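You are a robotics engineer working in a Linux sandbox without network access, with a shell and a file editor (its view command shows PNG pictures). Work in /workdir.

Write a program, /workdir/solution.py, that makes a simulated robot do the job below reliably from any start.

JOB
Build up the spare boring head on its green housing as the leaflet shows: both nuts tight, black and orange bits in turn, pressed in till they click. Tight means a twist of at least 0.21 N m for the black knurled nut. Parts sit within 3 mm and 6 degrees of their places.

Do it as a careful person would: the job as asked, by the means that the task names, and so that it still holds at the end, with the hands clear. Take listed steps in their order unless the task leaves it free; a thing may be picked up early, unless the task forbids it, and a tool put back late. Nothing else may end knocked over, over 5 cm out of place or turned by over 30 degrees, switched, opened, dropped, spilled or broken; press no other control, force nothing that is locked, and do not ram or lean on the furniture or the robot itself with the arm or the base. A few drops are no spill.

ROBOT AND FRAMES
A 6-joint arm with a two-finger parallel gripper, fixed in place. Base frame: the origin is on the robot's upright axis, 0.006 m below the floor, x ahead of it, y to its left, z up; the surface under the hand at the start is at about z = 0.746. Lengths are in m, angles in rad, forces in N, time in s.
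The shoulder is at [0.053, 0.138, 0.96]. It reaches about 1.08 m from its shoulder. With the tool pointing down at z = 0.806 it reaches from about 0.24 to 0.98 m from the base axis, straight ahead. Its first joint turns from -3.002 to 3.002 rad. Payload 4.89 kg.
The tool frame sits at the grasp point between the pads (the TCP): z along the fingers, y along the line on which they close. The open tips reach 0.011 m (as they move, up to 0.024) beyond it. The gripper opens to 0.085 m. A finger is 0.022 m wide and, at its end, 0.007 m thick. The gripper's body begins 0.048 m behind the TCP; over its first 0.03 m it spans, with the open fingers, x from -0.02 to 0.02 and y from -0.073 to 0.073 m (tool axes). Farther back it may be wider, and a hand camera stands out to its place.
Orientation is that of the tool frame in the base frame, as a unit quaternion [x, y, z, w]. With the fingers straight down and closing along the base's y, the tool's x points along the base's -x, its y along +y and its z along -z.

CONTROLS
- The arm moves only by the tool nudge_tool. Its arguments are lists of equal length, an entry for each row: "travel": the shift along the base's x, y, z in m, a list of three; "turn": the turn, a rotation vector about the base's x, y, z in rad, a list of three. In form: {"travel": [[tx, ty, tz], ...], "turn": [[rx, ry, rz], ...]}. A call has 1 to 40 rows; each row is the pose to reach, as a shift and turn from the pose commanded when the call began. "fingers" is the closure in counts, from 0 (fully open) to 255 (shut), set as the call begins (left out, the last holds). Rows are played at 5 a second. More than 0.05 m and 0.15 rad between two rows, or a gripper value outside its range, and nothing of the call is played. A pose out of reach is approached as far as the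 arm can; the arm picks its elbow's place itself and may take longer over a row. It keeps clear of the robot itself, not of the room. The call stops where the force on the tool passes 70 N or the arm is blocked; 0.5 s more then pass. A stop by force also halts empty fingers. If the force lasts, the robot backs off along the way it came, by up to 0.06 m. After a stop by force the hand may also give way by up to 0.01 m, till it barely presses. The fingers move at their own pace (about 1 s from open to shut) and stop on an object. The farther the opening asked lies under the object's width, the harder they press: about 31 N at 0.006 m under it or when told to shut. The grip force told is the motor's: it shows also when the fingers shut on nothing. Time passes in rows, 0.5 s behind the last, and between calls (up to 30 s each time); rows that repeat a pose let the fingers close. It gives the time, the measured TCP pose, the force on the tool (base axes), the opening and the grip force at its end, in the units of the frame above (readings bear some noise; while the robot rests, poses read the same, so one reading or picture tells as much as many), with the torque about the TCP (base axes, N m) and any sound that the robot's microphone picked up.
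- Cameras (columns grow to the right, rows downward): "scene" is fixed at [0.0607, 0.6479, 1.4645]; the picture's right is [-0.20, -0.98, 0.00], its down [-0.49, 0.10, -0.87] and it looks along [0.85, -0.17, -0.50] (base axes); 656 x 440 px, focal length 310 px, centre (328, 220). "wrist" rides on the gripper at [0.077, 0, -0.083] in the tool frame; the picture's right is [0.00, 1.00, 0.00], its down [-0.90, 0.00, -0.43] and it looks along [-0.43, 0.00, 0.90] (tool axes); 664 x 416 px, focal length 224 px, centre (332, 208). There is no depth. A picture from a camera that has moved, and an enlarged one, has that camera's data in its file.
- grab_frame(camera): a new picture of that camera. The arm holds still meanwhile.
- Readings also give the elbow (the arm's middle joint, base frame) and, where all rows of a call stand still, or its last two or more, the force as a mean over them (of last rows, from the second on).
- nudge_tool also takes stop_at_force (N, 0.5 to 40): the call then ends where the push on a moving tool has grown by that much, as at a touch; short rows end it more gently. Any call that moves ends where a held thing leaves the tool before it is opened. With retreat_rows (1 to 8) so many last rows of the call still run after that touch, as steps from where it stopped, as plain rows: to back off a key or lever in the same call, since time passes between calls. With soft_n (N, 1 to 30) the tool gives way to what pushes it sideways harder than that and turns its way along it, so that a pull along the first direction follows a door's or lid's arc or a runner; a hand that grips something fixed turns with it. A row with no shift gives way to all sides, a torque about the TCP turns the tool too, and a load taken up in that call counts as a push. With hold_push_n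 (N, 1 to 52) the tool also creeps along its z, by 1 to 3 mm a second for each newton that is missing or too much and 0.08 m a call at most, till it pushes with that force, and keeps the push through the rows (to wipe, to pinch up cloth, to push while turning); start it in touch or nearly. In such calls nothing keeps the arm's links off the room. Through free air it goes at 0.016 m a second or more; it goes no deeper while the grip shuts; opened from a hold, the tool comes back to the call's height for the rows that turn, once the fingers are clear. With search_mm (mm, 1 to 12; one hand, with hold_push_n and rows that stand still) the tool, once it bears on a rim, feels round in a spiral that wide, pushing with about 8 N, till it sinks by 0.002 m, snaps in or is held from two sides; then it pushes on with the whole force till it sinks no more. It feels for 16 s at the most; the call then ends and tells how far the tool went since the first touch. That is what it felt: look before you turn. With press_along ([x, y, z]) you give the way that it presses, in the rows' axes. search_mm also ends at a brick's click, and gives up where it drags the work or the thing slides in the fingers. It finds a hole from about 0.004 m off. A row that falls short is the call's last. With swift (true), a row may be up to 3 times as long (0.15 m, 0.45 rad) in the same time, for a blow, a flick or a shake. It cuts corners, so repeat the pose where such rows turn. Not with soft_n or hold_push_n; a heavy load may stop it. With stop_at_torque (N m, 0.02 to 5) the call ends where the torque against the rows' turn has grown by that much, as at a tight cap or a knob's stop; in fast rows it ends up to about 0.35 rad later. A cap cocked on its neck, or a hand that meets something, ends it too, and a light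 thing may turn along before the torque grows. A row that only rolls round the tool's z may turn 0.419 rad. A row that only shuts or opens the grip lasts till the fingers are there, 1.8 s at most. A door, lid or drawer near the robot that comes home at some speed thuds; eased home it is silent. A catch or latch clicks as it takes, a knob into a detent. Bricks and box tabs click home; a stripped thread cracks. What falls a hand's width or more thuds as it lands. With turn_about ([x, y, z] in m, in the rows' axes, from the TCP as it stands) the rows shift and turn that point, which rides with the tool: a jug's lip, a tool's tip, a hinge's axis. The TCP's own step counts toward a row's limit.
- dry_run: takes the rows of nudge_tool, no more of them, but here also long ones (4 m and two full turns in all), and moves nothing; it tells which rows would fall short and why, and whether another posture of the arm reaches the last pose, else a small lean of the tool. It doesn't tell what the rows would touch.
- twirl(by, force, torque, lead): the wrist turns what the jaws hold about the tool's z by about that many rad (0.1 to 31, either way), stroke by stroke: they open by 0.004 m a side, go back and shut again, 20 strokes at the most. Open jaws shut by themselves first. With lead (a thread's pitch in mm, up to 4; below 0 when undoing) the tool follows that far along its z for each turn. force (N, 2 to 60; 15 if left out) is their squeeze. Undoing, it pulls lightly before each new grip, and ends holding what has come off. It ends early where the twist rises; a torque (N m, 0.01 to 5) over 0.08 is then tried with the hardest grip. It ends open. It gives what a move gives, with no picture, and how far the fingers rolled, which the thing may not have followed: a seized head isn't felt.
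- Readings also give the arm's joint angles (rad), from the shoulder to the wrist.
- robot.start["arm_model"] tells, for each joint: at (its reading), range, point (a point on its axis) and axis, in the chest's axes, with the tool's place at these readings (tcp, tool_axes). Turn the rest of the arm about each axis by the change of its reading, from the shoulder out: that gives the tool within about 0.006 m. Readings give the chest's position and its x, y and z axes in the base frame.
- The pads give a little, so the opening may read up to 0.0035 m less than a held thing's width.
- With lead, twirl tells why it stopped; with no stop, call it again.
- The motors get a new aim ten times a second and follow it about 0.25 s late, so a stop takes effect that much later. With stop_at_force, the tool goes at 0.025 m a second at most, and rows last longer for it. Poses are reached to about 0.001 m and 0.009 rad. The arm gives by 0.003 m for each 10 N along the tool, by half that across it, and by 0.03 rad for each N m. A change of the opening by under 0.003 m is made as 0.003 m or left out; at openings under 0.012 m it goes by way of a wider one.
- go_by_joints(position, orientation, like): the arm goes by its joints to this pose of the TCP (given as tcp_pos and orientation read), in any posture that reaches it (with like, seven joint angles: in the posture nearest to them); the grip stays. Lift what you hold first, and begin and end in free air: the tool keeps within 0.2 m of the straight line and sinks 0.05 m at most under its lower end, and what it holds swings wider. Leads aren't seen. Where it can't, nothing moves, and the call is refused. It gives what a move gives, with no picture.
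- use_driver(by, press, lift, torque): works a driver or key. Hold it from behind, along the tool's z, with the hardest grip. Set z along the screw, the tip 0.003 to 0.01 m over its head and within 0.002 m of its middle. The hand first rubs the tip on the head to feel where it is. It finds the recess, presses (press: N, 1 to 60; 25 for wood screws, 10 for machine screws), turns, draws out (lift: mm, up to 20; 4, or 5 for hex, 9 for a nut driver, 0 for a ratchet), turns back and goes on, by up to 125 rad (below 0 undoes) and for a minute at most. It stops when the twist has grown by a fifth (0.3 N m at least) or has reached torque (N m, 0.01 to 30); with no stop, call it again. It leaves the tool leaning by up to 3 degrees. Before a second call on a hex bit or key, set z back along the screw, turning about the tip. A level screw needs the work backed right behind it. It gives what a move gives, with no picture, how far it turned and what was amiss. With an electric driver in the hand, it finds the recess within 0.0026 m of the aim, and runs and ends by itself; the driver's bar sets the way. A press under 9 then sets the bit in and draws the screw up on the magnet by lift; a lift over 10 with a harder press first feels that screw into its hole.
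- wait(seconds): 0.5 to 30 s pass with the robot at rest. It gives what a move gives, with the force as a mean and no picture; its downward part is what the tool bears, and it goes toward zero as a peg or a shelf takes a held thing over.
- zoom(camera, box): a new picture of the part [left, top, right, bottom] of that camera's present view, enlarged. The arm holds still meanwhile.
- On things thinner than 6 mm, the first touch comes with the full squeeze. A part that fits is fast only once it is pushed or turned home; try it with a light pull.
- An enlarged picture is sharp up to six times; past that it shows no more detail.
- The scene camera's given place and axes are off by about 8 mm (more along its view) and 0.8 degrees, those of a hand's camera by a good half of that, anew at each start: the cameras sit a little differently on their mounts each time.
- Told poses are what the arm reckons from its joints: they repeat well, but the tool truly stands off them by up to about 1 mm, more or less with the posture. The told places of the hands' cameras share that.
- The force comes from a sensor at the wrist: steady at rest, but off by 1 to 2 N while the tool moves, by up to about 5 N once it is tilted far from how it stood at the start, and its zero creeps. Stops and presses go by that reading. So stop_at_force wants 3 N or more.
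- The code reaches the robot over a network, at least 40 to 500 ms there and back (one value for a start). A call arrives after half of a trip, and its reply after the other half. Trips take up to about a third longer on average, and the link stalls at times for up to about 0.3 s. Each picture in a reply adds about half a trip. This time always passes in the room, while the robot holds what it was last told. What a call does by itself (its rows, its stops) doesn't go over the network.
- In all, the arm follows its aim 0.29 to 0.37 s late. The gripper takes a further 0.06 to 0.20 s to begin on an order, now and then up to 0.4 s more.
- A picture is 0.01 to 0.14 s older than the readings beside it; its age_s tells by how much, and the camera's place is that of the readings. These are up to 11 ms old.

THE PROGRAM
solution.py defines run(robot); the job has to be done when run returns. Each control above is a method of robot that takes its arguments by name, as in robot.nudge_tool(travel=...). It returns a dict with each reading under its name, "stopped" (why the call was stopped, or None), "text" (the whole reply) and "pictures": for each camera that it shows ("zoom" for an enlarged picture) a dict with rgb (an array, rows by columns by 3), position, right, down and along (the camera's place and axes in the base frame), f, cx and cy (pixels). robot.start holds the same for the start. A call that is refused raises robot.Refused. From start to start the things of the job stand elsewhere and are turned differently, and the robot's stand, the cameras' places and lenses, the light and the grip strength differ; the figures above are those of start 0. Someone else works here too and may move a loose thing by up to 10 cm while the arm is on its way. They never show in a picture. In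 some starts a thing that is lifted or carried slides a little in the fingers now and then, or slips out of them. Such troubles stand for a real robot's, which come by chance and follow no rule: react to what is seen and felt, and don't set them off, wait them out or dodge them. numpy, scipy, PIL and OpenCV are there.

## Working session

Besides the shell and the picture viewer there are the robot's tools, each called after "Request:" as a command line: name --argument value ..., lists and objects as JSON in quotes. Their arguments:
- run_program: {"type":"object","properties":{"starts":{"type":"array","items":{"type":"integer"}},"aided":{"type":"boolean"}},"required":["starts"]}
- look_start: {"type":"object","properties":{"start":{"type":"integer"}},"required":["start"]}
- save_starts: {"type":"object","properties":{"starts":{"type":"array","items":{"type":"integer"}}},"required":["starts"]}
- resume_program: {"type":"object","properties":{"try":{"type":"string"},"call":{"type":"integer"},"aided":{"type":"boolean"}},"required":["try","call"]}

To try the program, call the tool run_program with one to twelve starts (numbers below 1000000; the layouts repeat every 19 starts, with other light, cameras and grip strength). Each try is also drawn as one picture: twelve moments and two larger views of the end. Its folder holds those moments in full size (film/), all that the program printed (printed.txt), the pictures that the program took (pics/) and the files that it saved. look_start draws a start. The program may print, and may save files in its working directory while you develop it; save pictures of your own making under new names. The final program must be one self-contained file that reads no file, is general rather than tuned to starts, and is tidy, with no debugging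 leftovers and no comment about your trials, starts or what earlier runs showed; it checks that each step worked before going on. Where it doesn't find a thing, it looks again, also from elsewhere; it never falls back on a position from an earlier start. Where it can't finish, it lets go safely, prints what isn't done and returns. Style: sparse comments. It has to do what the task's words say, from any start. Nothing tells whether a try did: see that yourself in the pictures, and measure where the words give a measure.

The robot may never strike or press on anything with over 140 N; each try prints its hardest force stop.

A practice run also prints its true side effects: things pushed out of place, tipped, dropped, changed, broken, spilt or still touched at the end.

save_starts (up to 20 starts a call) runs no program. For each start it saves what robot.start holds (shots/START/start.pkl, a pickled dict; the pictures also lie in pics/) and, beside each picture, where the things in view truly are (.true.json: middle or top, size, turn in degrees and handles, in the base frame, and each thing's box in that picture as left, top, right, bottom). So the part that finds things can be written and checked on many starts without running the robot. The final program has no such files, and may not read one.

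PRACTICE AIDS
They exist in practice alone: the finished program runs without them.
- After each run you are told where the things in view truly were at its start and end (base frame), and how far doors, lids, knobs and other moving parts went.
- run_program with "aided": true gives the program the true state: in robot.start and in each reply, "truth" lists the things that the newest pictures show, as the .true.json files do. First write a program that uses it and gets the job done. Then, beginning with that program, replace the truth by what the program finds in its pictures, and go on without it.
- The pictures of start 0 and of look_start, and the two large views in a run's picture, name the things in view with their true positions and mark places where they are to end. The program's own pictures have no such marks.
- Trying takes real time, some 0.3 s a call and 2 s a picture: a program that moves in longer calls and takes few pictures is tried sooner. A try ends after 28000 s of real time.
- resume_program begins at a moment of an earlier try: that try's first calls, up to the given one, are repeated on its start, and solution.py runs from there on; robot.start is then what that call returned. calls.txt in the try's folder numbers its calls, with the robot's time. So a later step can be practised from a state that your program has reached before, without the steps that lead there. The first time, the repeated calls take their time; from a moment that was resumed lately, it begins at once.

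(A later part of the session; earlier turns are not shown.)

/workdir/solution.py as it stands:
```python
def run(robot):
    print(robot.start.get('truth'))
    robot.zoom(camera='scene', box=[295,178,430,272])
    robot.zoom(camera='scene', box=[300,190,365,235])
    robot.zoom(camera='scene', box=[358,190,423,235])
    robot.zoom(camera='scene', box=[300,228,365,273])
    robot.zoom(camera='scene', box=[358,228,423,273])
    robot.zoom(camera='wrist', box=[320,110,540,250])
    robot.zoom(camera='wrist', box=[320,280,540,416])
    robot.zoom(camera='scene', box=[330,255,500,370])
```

View /workdir/a.png

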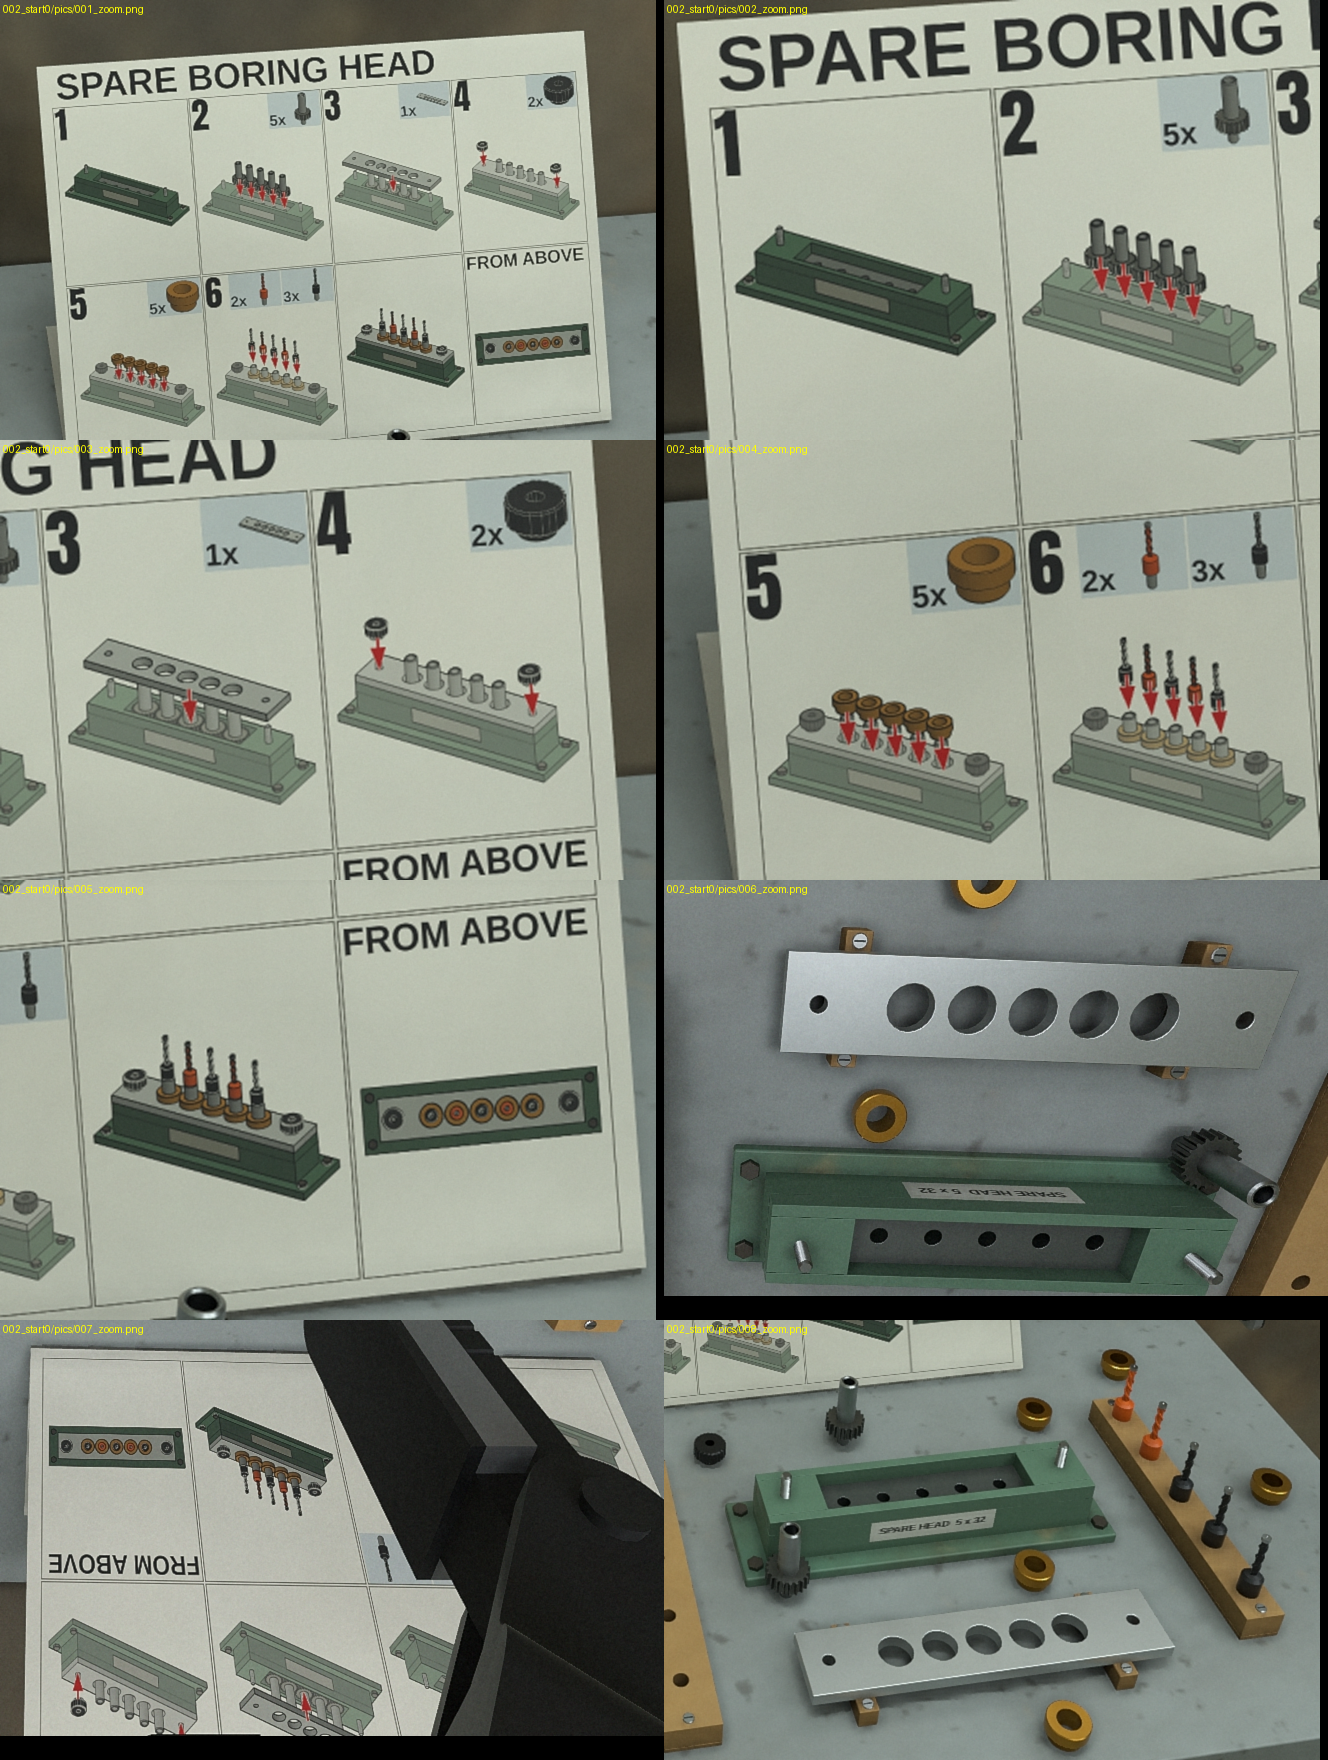

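```bash
cd /workdir && python3 - <<'E'
import json, numpy as np, pickle
from PIL import Image, ImageDraw
import cv2
tiles=[]
for i in range(19):
    T={}
    for c in('scene','wrist'):
        for t in json.load(open(f'shots/{i}/pics/000_{c}.true.json'))['things']:
            T[(t['name'],tuple(t['centre']))]=t
    T=list(T.values())
    from collections import Counter
    cov=[t for t in T if 'cover' in t['name']][0]
    print(i,dict(Counter(t['name'].split()[0][:2]+t['name'].split()[-1] for t in T)),cov['centre'],cov['yaw'],cov['size'],set((t['tilt']) for t in T), set(tuple(t['size']) for t in T)if i<2 else '', [ (t['name'][0],t['centre'][:2]) for t in T if 'bit' in t['name']])
    d=pickle.load(open(f'shots/{i}/start.pkl','rb'))
    tiles.append(d['pictures']['wrist']['rgb'])
W=Image.new('RGB',(664*3,416*4))
for i in range(12): W.paste(Image.fromarray(tiles[i+1]),((i%3)*664,(i//3)*416))
W.save('a.png')
E
python3 -c "import matplotlib; print(matplotlib.__version__)"; python3 -c "import torch"; python3 -c "import sklearn"; pip list 2>/dev/null; which gcc g++
```

```text
0 {'gespindle': 5, 'hecover': 1, 'brbush': 5, 'blnut': 2, 'blbit': 2, 'orbit': 1} [0.543, 0.33, 0.767] -92.0 [0.26, 0.052, 0.01] {0} {(0.016, 0.016, 0.074), (0.03, 0.03, 0.018), (0.031, 0.031, 0.07), (0.028, 0.028, 0.017), (0.26, 0.052, 0.01)} [('b', [0.549, 0.12]), ('o', [0.693, 0.114]), ('b', [0.597, 0.118])]
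1 {'gespindle': 5, 'hecover': 1, 'brbush': 5, 'blnut': 2, 'blbit': 2, 'orbit': 1} [0.566, 0.429, 0.769] -86.0 [0.26, 0.052, 0.01] {0, 1} {(0.016, 0.016, 0.074), (0.03, 0.03, 0.018), (0.031, 0.031, 0.07), (0.028, 0.028, 0.017), (0.26, 0.052, 0.01)} [('b', [0.596, 0.221]), ('o', [0.74, 0.232]), ('b', [0.644, 0.224])]
2 {'gespindle': 5, 'hecover': 1, 'brbush': 5, 'blnut': 1, 'blbit': 2, 'orbit': 2} [0.568, 0.327, 0.77] -92.0 [0.26, 0.052, 0.01] {0}  [('b', [0.575, 0.116]), ('o', [0.719, 0.112]), ('b', [0.623, 0.115]), ('o', [0.767, 0.11])]
3 {'gespindle': 5, 'hecover': 1, 'brbush': 5, 'blnut': 2, 'blbit': 2, 'orbit': 1} [0.571, 0.296, 0.757] -86.0 [0.26, 0.052, 0.01] {0}  [('b', [0.6, 0.087]), ('o', [0.744, 0.097]), ('b', [0.648, 0.091])]
4 {'gespindle': 5, 'hecover': 1, 'brbush': 5, 'blnut': 2, 'blbit': 2, 'orbit': 1} [0.536, 0.304, 0.755] -92.0 [0.26, 0.052, 0.01] {0}  [('b', [0.541, 0.094]), ('o', [0.685, 0.087]), ('b', [0.589, 0.091])]
5 {'gespindle': 5, 'hecover': 1, 'brbush': 5, 'blnut': 2, 'blbit': 2, 'orbit': 1} [0.475, 0.23, 0.765] -87.0 [0.26, 0.052, 0.01] {0}  [('b', [0.5, 0.021]), ('o', [0.644, 0.029]), ('b', [0.548, 0.024])]
6 {'gespindle': 5, 'hecover': 1, 'brbush': 5, 'blnut': 2, 'blbit': 2, 'orbit': 1} [0.531, 0.287, 0.761] -90.0 [0.26, 0.052, 0.01] {0}  [('b', [0.544, 0.077]), ('o', [0.688, 0.077]), ('b', [0.592, 0.077])]
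7 {'gespindle': 5, 'hecover': 1, 'brbush': 5, 'blnut': 2, 'blbit': 2, 'orbit': 1} [0.54, 0.341, 0.767] -91.0 [0.26, 0.052, 0.01] {0}  [('b', [0.549, 0.131]), ('o', [0.693, 0.127]), ('b', [0.597, 0.13])]
8 {'gespindle': 5, 'hecover': 1, 'brbush': 5, 'blnut': 2, 'blbit': 2, 'orbit': 1} [0.512, 0.183, 0.76] -95.0 [0.26, 0.052, 0.01] {0}  [('b', [0.507, -0.027]), ('o', [0.651, -0.04]), ('b', [0.555, -0.031])]
9 {'gespindle': 5, 'hecover': 1, 'brbush': 5, 'blnut': 2, 'blbit': 2, 'orbit': 1} [0.38, 0.267, 0.755] -83.0 [0.26, 0.052, 0.01] {0, 77}  [('b', [0.418, 0.06]), ('o', [0.561, 0.077]), ('b', [0.466, 0.066])]
10 {'gespindle': 5, 'hecover': 1, 'brbush': 5, 'blnut': 2, 'blbit': 2, 'orbit': 1} [0.581, 0.262, 0.771] -90.0 [0.26, 0.052, 0.01] {0}  [('b', [0.594, 0.052]), ('o', [0.738, 0.051]), ('b', [0.642, 0.052])]
11 {'gespindle': 5, 'hecover': 1, 'brbush': 5, 'blnut': 1, 'blbit': 2, 'orbit': 2} [0.521, 0.258, 0.764] -90.0 [0.26, 0.052, 0.01] {0}  [('b', [0.535, 0.048]), ('o', [0.679, 0.048]), ('b', [0.583, 0.048]), ('o', [0.727, 0.048])]
12 {'gespindle': 5, 'hecover': 1, 'brbush': 5, 'blnut': 2, 'blbit': 2, 'orbit': 1} [0.467, 0.304, 0.762] 3.0 [0.26, 0.052, 0.01] {0}  [('b', [0.676, 0.33]), ('o', [0.668, 0.473]), ('b', [0.674, 0.378])]
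13 {'gespindle': 5, 'hecover': 1, 'brbush': 5, 'blnut': 2, 'blbit': 2, 'orbit': 1} [0.433, 0.255, 0.763] -92.0 [0.26, 0.052, 0.01] {0}  [('b', [0.441, 0.045]), ('o', [0.585, 0.041]), ('b', [0.489, 0.043])]
14 {'gespindle': 5, 'hecover': 1, 'brbush': 5, 'blnut': 2, 'blbit': 2, 'orbit': 1} [0.415, 0.296, 0.768] -83.0 [0.26, 0.052, 0.01] {0}  [('b', [0.454, 0.089]), ('o', [0.597, 0.106]), ('b', [0.501, 0.095])]
15 {'gespindle': 5, 'hecover': 1, 'brbush': 5, 'blnut': 2, 'blbit': 2, 'orbit': 1} [0.563, 0.364, 0.765] -86.0 [0.26, 0.052, 0.01] {0, 55}  [('b', [0.593, 0.156]), ('o', [0.737, 0.167]), ('b', [0.641, 0.16])]
16 {'gespindle': 5, 'hecover': 1, 'brbush': 5, 'blnut': 2, 'blbit': 2, 'orbit': 1} [0.461, 0.219, 0.757] -92.0 [0.26, 0.052, 0.01] {0}  [('b', [0.467, 0.009]), ('o', [0.61, 0.003]), ('b', [0.515, 0.007])]
17 {'gespindle': 5, 'hecover': 1, 'brbush': 5, 'blnut': 2, 'blbit': 2, 'orbit': 1} [0.482, 0.306, 0.767] -90.0 [0.26, 0.052, 0.01] {0}  [('b', [0.495, 0.096]), ('o', [0.639, 0.096]), ('b', [0.543, 0.096])]
18 {'gespindle': 5, 'hecover': 1, 'brbush': 5, 'blnut': 2, 'blbit': 2, 'orbit': 1} [0.411, 0.224, 0.762] -90.0 [0.26, 0.052, 0.01] {0}  [('b', [0.424, 0.014]), ('o', [0.568, 0.014]), ('b', [0.472, 0.014])]Traceback (most recent call last):
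  File "<string>", line 1, in <module>
    import matplotlib; print(matplotlib.__version__)
    ^^^^^^^^^^^^^^^^^
ModuleNotFoundError: No module named 'matplotlib'
Traceback (most recent call last):
  File "<string>", line 1, in <module>
    import torch
ModuleNotFoundError: No module named 'torch'
Traceback (most recent call last):
  File "<string>", line 1, in <module>
    import sklearn
ModuleNotFoundError: No module named 'sklearn'
which: no gcc in (/usr/local/sbin:/usr/local/bin:/usr/sbin:/usr/bin:/sbin:/bin)
which: no g++ in (/usr/local/sbin:/usr/local/bin:/usr/sbin:/usr/bin:/sbin:/bin)
```

View /workdir/a.png

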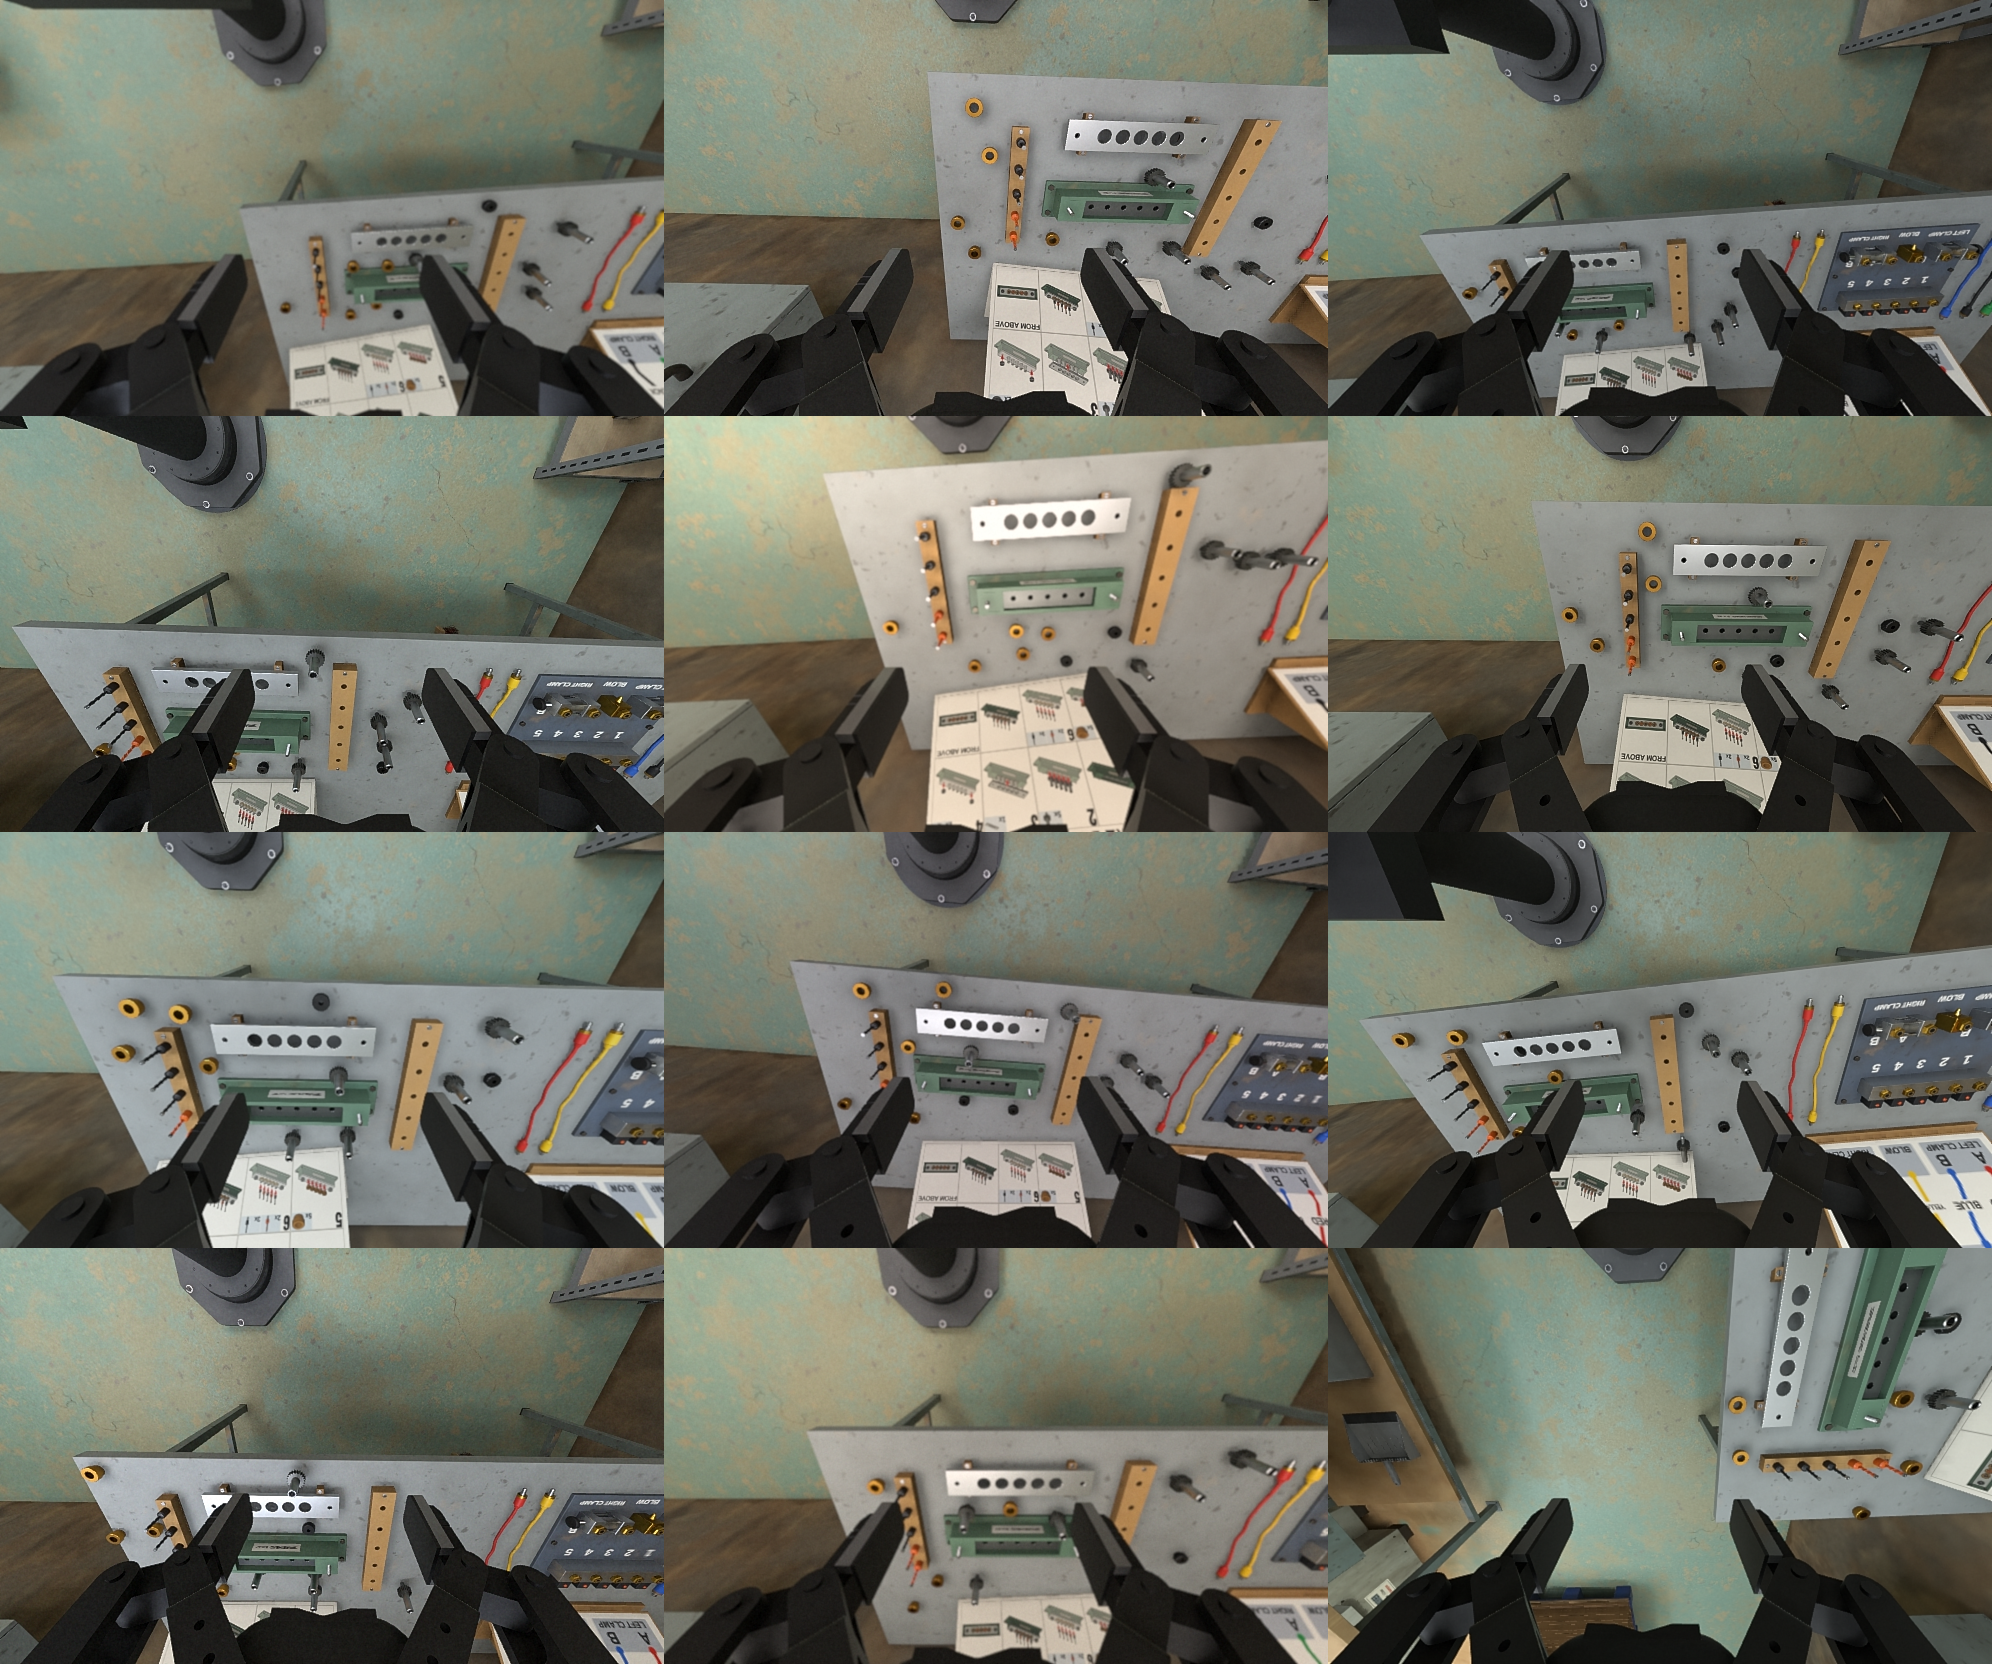

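```bash
cd /workdir && cat > truth.py <<'E'
import json, numpy as np, pickle
def things(i):
    T={}
    for c in('scene','wrist'):
        for t in json.load(open(f'/workdir/shots/{i}/pics/000_{c}.true.json'))['things']:
            T[(t['name'],tuple(t['centre']))]=t
    return list(T.values())
E
python3 - <<'E'
from truth import *
import cv2
from scipy.spatial.transform import Rotation as R
W=np.full((5*400,4*500,3),255,np.uint8)
for i in range(19):
    T=things(i)
    cov=[t for t in T if 'cover' in t['name']][0]
    a=np.radians(cov['yaw']); u=np.array([np.cos(a),np.sin(a)]); v=np.array([-u[1],u[0]])
    c=np.array(cov['centre'][:2])
    def P(p): 
        q=np.array(p[:2])-c; return (int((i%4)*500+270+q@u*500), int((i//4)*400+220-q@v*500))
    cv2.rectangle(W,P(c-.13*u-.026*v),P(c+.13*u+.026*v),(100,100,100),1)
    cv2.rectangle(W,P(c-.146*u+(.14-.04)*v),P(c+.146*u+(.14+.04)*v),(0,150,0),1)
    cv2.line(W,P(c),P(c-c/np.linalg.norm(c)*.2),(255,0,0),1)
    cv2.putText(W,str(i),((i%4)*500+5,(i//4)*400+25),0,0.8,(0,0,0),2)
    for t in T:
        if t['tilt']>0: print(i,t)
        col={'spindle':(128,128,128),'bush':(0,160,220),'nut':(0,0,0),'bit':(0,0,255)}.get(t['name'].split()[-1])
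        if col: cv2.circle(W,P(t['centre']),int(t['size'][0]*250),col,-1)
    d=pickle.load(open(f'shots/{i}/start.pkl','rb'))
    w=d['pictures']['wrist']; Rt=R.from_quat(d['orientation']).as_matrix()
    L=np.array([[ (np.array(t['centre'][:2])-c)@u,(np.array(t['centre'][:2])-c)@v, np.hypot(*t['centre'][:2])] for t in T])
    print(i,'cam',np.round(Rt.T@(np.array(w['position'])-d['tcp_pos']),4),np.round(Rt.T@w['along'],3),np.round(Rt.T@w['right'],3), 'table',T[0]['foot_top_z'][0],L.min(0).round(3),L.max(0).round(3))
cv2.imwrite('a.png',W)
E
```

```text
0 cam [ 0.0774  0.0015 -0.0842] [-0.432 -0.002  0.902] [-0.002  1.     0.002] table 0.746 [-0.388 -0.064  0.562] [0.299 0.285 1.042]
1 {'name': 'bronze bush', 'centre': [0.647, 0.39, 0.758], 'size': [0.03, 0.03, 0.018], 'yaw': -166.0, 'tilt': 1, 'foot_top_z': [0.748, 0.767], 'box': [381, 259, 395, 272]}
1 cam [ 0.0777  0.001  -0.0843] [-0.431  0.001  0.902] [-0.001  1.    -0.001] table 0.748 [-0.33  -0.064  0.636] [0.311 0.254 1.047]
2 cam [ 0.0774  0.0014 -0.0846] [-0.43   0.001  0.903] [ 0.     1.    -0.001] table 0.749 [-0.353 -0.038  0.521] [0.329 0.301 1.093]
3 cam [ 0.0775  0.0012 -0.0841] [-0.43   0.     0.903] [-0.001  1.    -0.001] table 0.736 [-0.36  -0.007  0.606] [0.327 0.283 1.01 ]
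4 cam [ 0.0777  0.0012 -0.0841] [-0.431  0.001  0.902] [ 0.001  1.    -0.001] table 0.734 [-0.349 -0.058  0.549] [0.328 0.273 1.018]
5 cam [ 0.0774  0.0015 -0.084 ] [-0.43   0.001  0.903] [-0.002  1.    -0.002] table 0.744 [-0.419 -0.05   0.5  ] [0.32 0.31 0.9 ]
6 cam [ 0.0776  0.0012 -0.0842] [-0.43   0.001  0.903] [ 0.     1.    -0.001] table 0.74 [-0.39  -0.045  0.499] [0.331 0.295 0.981]
7 cam [ 0.0774  0.0014 -0.0844] [-0.432 -0.     0.902] [-0.001  1.    -0.   ] table 0.746 [-0.359 -0.062  0.496] [0.296 0.225 0.939]
8 cam [ 0.0773  0.0011 -0.084 ] [-0.43  -0.001  0.903] [-0.001  1.     0.001] table 0.739 [-0.398 -0.064  0.445] [0.327 0.276 0.867]
9 {'name': 'geared spindle', 'centre': [0.668, 0.534, 0.752], 'size': [0.031, 0.031, 0.07], 'yaw': -78.0, 'tilt': 77, 'foot_top_z': [0.725, 0.78], 'box': [348, 304, 362, 331]}
9 cam [ 0.0771  0.0013 -0.084 ] [-0.428  0.001  0.904] [0.002 1.    0.   ] table 0.734 [-0.36  -0.046  0.371] [0.292 0.358 0.869]
10 cam [ 0.0773  0.0014 -0.0843] [-0.43  -0.001  0.903] [0.001 1.    0.002] table 0.75 [-0.294 -0.063  0.523] [0.354 0.28  1.004]
11 cam [ 0.0776  0.0013 -0.0845] [-0.43  -0.001  0.903] [0.    1.    0.001] table 0.743 [-0.375 -0.05   0.536] [0.293 0.39  0.961]
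12 cam [ 0.0779  0.0011 -0.0844] [-0.432 -0.001  0.902] [0.001 1.    0.001] table 0.741 [-0.379 -0.07   0.295] [0.347 0.332 0.973]
13 cam [ 0.0776  0.0012 -0.0841] [-0.43   0.     0.903] [-0.002  1.    -0.001] table 0.742 [-0.376 -0.07   0.427] [0.285 0.285 0.853]
14 cam [ 0.0778  0.0016 -0.0841] [-0.432 -0.     0.902] [-0.001  1.    -0.   ] table 0.747 [-0.372 -0.038  0.415] [0.312 0.282 0.802]
15 {'name': 'geared spindle', 'centre': [0.665, 0.535, 0.767], 'size': [0.031, 0.031, 0.07], 'yaw': -147.0, 'tilt': 55, 'foot_top_z': [0.729, 0.805], 'box': [639, 189, 664, 208]}
15 cam [ 0.0773  0.0011 -0.0844] [-0.431 -0.002  0.902] [-0.001  1.     0.001] table 0.744 [-0.375 -0.038  0.549] [0.326 0.279 0.964]
16 cam [ 0.0774  0.0013 -0.0844] [-0.429 -0.002  0.903] [-0.     1.     0.002] table 0.736 [-0.341 -0.068  0.4  ] [0.323 0.304 0.889]
17 cam [ 0.0774  0.0014 -0.0845] [-0.43  -0.001  0.903] [-0.001  1.     0.001] table 0.746 [-0.408 -0.067  0.504] [0.348 0.274 0.953]
18 cam [ 0.0778  0.0015 -0.0843] [-0.43   0.     0.903] [-0.  1. -0.] table 0.741 [-0.376 -0.063  0.403] [0.304 0.353 0.837]
```

View /workdir/a.png

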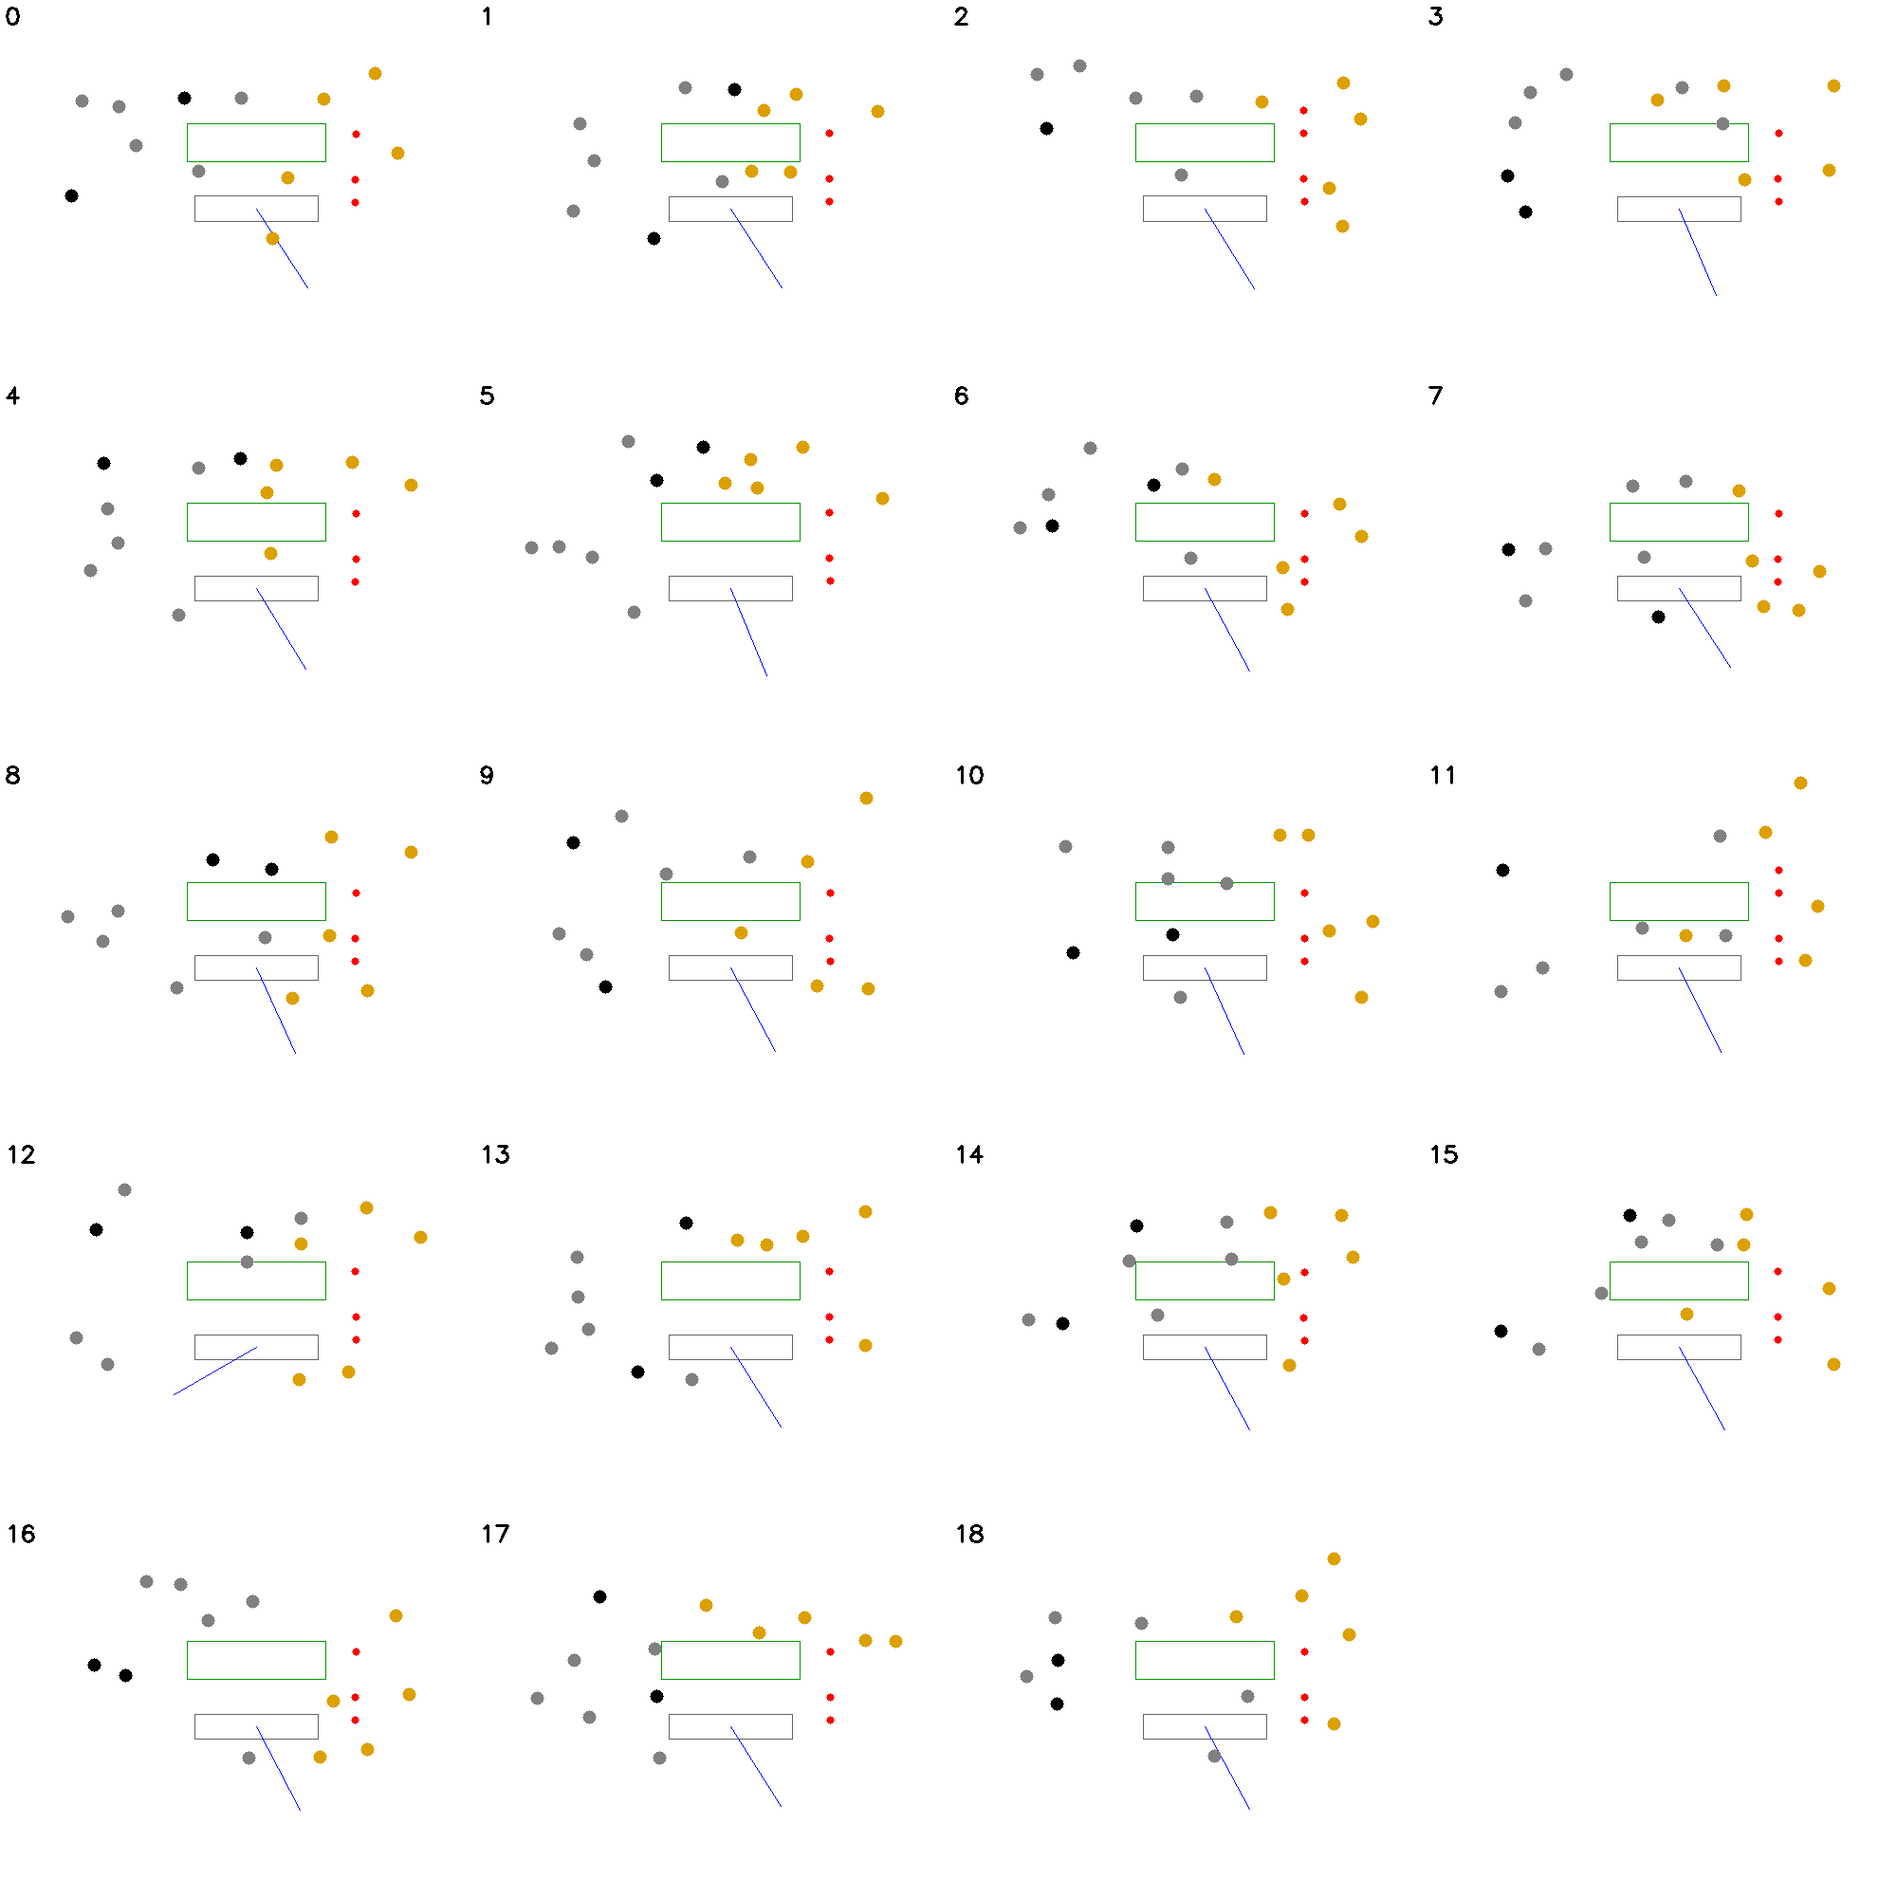

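Request:
save_starts --starts '[19,20,28,31,34,38,47,50,53,57,66,69,72,21,22]'

```text
shots/19: start.pkl, pics/000_scene.true.json, pics/000_wrist.true.json
shots/20: start.pkl, pics/000_scene.true.json, pics/000_wrist.true.json
shots/28: start.pkl, pics/000_scene.true.json, pics/000_wrist.true.json
shots/31: start.pkl, pics/000_scene.true.json, pics/000_wrist.true.json
shots/34: start.pkl, pics/000_scene.true.json, pics/000_wrist.true.json
shots/38: start.pkl, pics/000_scene.true.json, pics/000_wrist.true.json
shots/47: start.pkl, pics/000_scene.true.json, pics/000_wrist.true.json
shots/50: start.pkl, pics/000_scene.true.json, pics/000_wrist.true.json
shots/53: start.pkl, pics/000_scene.true.json, pics/000_wrist.true.json
shots/57: start.pkl, pics/000_scene.true.json, pics/000_wrist.true.json
shots/66: start.pkl, pics/000_scene.true.json, pics/000_wrist.true.json
shots/69: start.pkl, pics/000_scene.true.json, pics/000_wrist.true.json
shots/72: start.pkl, pics/000_scene.true.json, pics/000_wrist.true.json
shots/21: start.pkl, pics/000_scene.true.json, pics/000_wrist.true.json
shots/22: start.pkl, pics/000_scene.true.json, pics/000_wrist.true.json
```

```bash
cd /workdir && python3 - <<'E'
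from truth import *
import os
for i in sorted(map(int,os.listdir('shots')),key=lambda i:(i%19,i)):
    if i%19 not in(0,1,9,12,15,2,3): continue
    T=things(i)
    cov=[t for t in T if 'cover' in t['name']][0]
    d=pickle.load(open(f'shots/{i}/start.pkl','rb'))
    print(i,i%19,cov['centre'],cov['yaw'],T[0]['centre'],T[1]['centre'],[(t['tilt'],t['centre']) for t in T if t['tilt']>0],d['tcp_pos'],np.round(d['pictures']['scene']['position'],2), d['pictures']['wrist']['f'])
E
```

```text
0 0 [0.543, 0.33, 0.767] -92.0 [0.768, 0.612, 0.781] [0.777, 0.353, 0.781] [] [0.5378, 0.1583, 1.0475] [0.06 0.65 1.46] 224.3
19 0 [0.543, 0.33, 0.758] -92.0 [0.768, 0.612, 0.772] [0.777, 0.353, 0.772] [] [0.6182, 0.0732, 1.0466] [ 0.23 -0.64  1.46] 224.3
38 0 [0.543, 0.33, 0.751] -92.0 [0.768, 0.612, 0.765] [0.777, 0.353, 0.765] [] [0.423, 0.4856, 1.0505] [ 0.22 -0.49  1.29] 224.3
57 0 [0.543, 0.33, 0.771] -92.0 [0.767, 0.613, 0.785] [0.777, 0.353, 0.785] [] [0.5236, 0.1714, 1.0433] [0.06 0.65 1.47] 224.3
1 1 [0.566, 0.429, 0.769] -86.0 [0.621, 0.449, 0.783] [0.813, 0.541, 0.783] [(1, [0.647, 0.39, 0.758])] [0.3675, 0.2575, 1.112] [0.4  0.65 1.46] 224.3
20 1 [0.566, 0.429, 0.766] -86.0 [0.621, 0.449, 0.78] [0.813, 0.541, 0.78] [(1, [0.647, 0.389, 0.755])] [0.5884, -0.0298, 1.0971] [0.41 0.65 1.46] 224.3
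2 2 [0.568, 0.327, 0.77] -92.0 [0.806, 0.336, 0.784] [0.864, 0.67, 0.784] [] [0.58, 0.0713, 1.1015] [ 0.22 -0.49  1.47] 224.3
21 2 [0.568, 0.327, 0.768] -92.0 [0.806, 0.336, 0.782] [0.864, 0.67, 0.782] [] [0.5317, -0.1542, 1.1022] [0.23 0.5  1.46] 224.3
3 3 [0.571, 0.296, 0.757] -86.0 [0.793, 0.626, 0.771] [0.825, 0.307, 0.771] [] [0.3109, 0.4687, 1.0953] [0.4  0.65 1.45] 224.3
22 3 [0.571, 0.296, 0.767] -86.0 [0.793, 0.626, 0.781] [0.825, 0.307, 0.781] [] [0.2826, 0.4422, 1.0731] [ 0.23 -0.49  1.46] 224.3
9 9 [0.38, 0.267, 0.755] -83.0 [0.616, 0.254, 0.769] [0.406, 0.633, 0.769] [(77, [0.668, 0.534, 0.752])] [0.2594, 0.4753, 1.0546] [0.4  0.65 1.45] 224.3
28 9 [0.38, 0.267, 0.761] -83.0 [0.616, 0.254, 0.775] [0.406, 0.633, 0.775] [(77, [0.668, 0.534, 0.759])] [0.2366, 0.5159, 1.028] [ 0.22 -0.49  1.46] 224.3
47 9 [0.38, 0.267, 0.757] -83.0 [0.615, 0.255, 0.771] [0.406, 0.633, 0.771] [(77, [0.668, 0.534, 0.754])] [0.5572, -0.044, 1.0315] [0.06 0.65 1.45] 224.3
66 9 [0.38, 0.267, 0.757] -83.0 [0.615, 0.255, 0.771] [0.406, 0.633, 0.771] [(77, [0.668, 0.534, 0.755])] [0.4533, 0.2496, 1.0772] [0.06 0.5  1.45] 224.3
12 12 [0.467, 0.304, 0.762] 3.0 [0.174, 0.621, 0.776] [0.087, 0.304, 0.776] [] [0.5521, 0.0982, 1.0659] [0.06 0.65 1.46] 224.3
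31 12 [0.467, 0.304, 0.757] 3.0 [0.173, 0.621, 0.771] [0.087, 0.304, 0.771] [] [0.4247, 0.2461, 1.0334] [0.05 0.5  1.45] 224.3
50 12 [0.467, 0.304, 0.763] 3.0 [0.174, 0.621, 0.777] [0.087, 0.304, 0.777] [] [0.1484, 0.4664, 1.0291] [0.4  0.64 1.46] 224.3
69 12 [0.467, 0.304, 0.769] 3.0 [0.173, 0.621, 0.783] [0.087, 0.304, 0.783] [] [0.146, 0.4568, 1.09] [0.05 0.64 1.46] 224.3
15 15 [0.563, 0.364, 0.765] -86.0 [0.538, 0.657, 0.779] [0.665, 0.535, 0.767] [(55, [0.665, 0.535, 0.767])] [0.5528, -0.0929, 1.1015] [0.23 0.5  1.46] 224.3
34 15 [0.564, 0.364, 0.761] -86.0 [0.538, 0.657, 0.775] [0.665, 0.535, 0.763] [(55, [0.665, 0.535, 0.763])] [0.2942, 0.3667, 1.0981] [ 0.22 -0.64  1.46] 224.3
53 15 [0.564, 0.364, 0.764] -86.0 [0.538, 0.657, 0.778] [0.665, 0.535, 0.766] [(55, [0.665, 0.535, 0.766])] [0.2744, 0.4516, 1.0231] [0.4  0.65 1.46] 224.3
72 15 [0.564, 0.364, 0.758] -86.0 [0.538, 0.657, 0.772] [0.665, 0.535, 0.76] [(55, [0.665, 0.535, 0.76])] [0.3173, 0.3774, 1.058] [0.4  0.65 1.45] 224.3
```

```bash
cd /workdir && mkdir -p dev && cat > dev/base0.py <<'E'
import numpy as np, pickle, time
from scipy.spatial.transform import Rotation as Rot
DOWN=np.diag([-1.,1.,-1.])
def Rz(a): return Rot.from_rotvec([0,0,a]).as_matrix()
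def Rv(v): return Rot.from_rotvec(v).as_matrix()
class Arm:
    def __init__(s,robot):
        s.r=robot; s.last=robot.start; s.sync(); s.log=[]
    def sync(s):
        s.p=np.array(s.last['tcp_pos']); s.R=Rot.from_quat(s.last['orientation']).as_matrix()
    def go(s,p,R=None,step=0.04,hold=0,**kw):
        R=s.R if R is None else R
        d=np.array(p)-s.p; w=Rot.from_matrix(R@s.R.T).as_rotvec()
        n=int(max(1,np.ceil(np.linalg.norm(d)/step),np.ceil(np.linalg.norm(w)/0.14)))
        f=list(np.arange(1,n+1)/n)+[1]*hold
        s.last=s.r.nudge_tool(travel=[(d*k).tolist() for k in f],turn=[(w*k).tolist() for k in f],**kw)
        s.p=np.array(p,float); s.R=R
        if s.last['stopped']: print('STOP',s.last['stopped']); s.sync()
        return s.last
    def show(s,tag=''):
        l=s.last
        print(tag,'t',l['time'],'p',l['tcp_pos'],'err',np.round((np.array(l['tcp_pos'])-s.p)*1000,1),'rerr',np.round(Rot.from_matrix(Rot.from_quat(l['orientation']).as_matrix()@s.R.T).as_rotvec(),4),'F',l['ft_force'],'T',l['ft_torque'],'w',l['width'],l['grasp_force'],l['stopped'])
    def pic(s,tag,box=None,cam='wrist'):
        r=s.r.grab_frame(camera=cam) if box is None else s.r.zoom(camera=cam,box=box)
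        pc=list(r['pictures'].values())[0]
        s.log.append(dict(tag=tag,pic=pc,read={k:v for k,v in s.last.items() if k!='pictures'},r={k:v for k,v in r.items() if k!='pictures'},cmd=(s.p,s.R)))
        return pc
    def zoom_at(s,tag,X,z):
        Rt=s.R; c=s.p+Rt@[0.0775,0.0013,-0.0843]
        q=np.array([[0,1,0],[-.903,0,-.43],[-.43,0,.903]])@Rt.T@(np.array(X)-c)
        u,v=332+224.3*q[0]/q[2],208+224.3*q[1]/q[2]
        w,h=332/z,208/z
        u=np.clip(u,w,664-w);v=np.clip(v,h,416-h)
        return s.pic(tag,[int(u-w),int(v-h),int(u+w),int(v+h)])
    def save(s): pickle.dump(s.log,open('log.pkl','wb'))
E
cat dev/base0.py > solution.py; cat >> solution.py <<'E'
def run(robot):
    a=Arm(robot)
    T=robot.start['truth']
    cov=[t for t in T if 'cover' in t['name']][0]
    y=np.radians(cov['yaw']); u=np.array([np.cos(y),np.sin(y),0]); v=np.array([-u[1],u[0],0]); Z=np.array([0,0,1.])
    c=np.array(cov['centre']); c[2]=0.746
    H=c+0.12*v
    t0=time.time()
    r=a.go(c+0.06*v+0.2*Z,DOWN)
    print(time.time()-t0, r['text'], list(r.keys()), list(r['pictures'].keys()))
    g=robot.grab_frame(camera='wrist'); print(g['text'],list(g.keys()),{k:x for k,x in g['pictures']['wrist'].items() if k!='rgb'})
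    for yaw,tilt in [(0,0),(-1.57,0),(-2.6,0),(-1.57,0.4),(0,0.43),(0,-0.4),(1.57,0.4),(1.57,0),(2.6,0),(1.57,-0.4)]:
        R=Rz(y+np.pi/2+yaw)@Rv([0,tilt,0])@DOWN
        M=c+0.06*v+0.03*Z
        cam=M-0.24*(R@[-.43*.6,0,.96])
        p=cam-R@[0.0775,0,-0.084]
        a.go(p,R,hold=2); a.show('view')
        a.pic('full')
        a.zoom_at('cover',c+0.026*Z,2.0 if abs(yaw)!=1.57 else 1.4)
        a.zoom_at('house',H+0.03*Z,2.0 if abs(yaw)!=1.57 else 1.4)
    a.pic('scene',[330,100,560,300],'scene')
    a.save()
E
```

```text
(no output)
```

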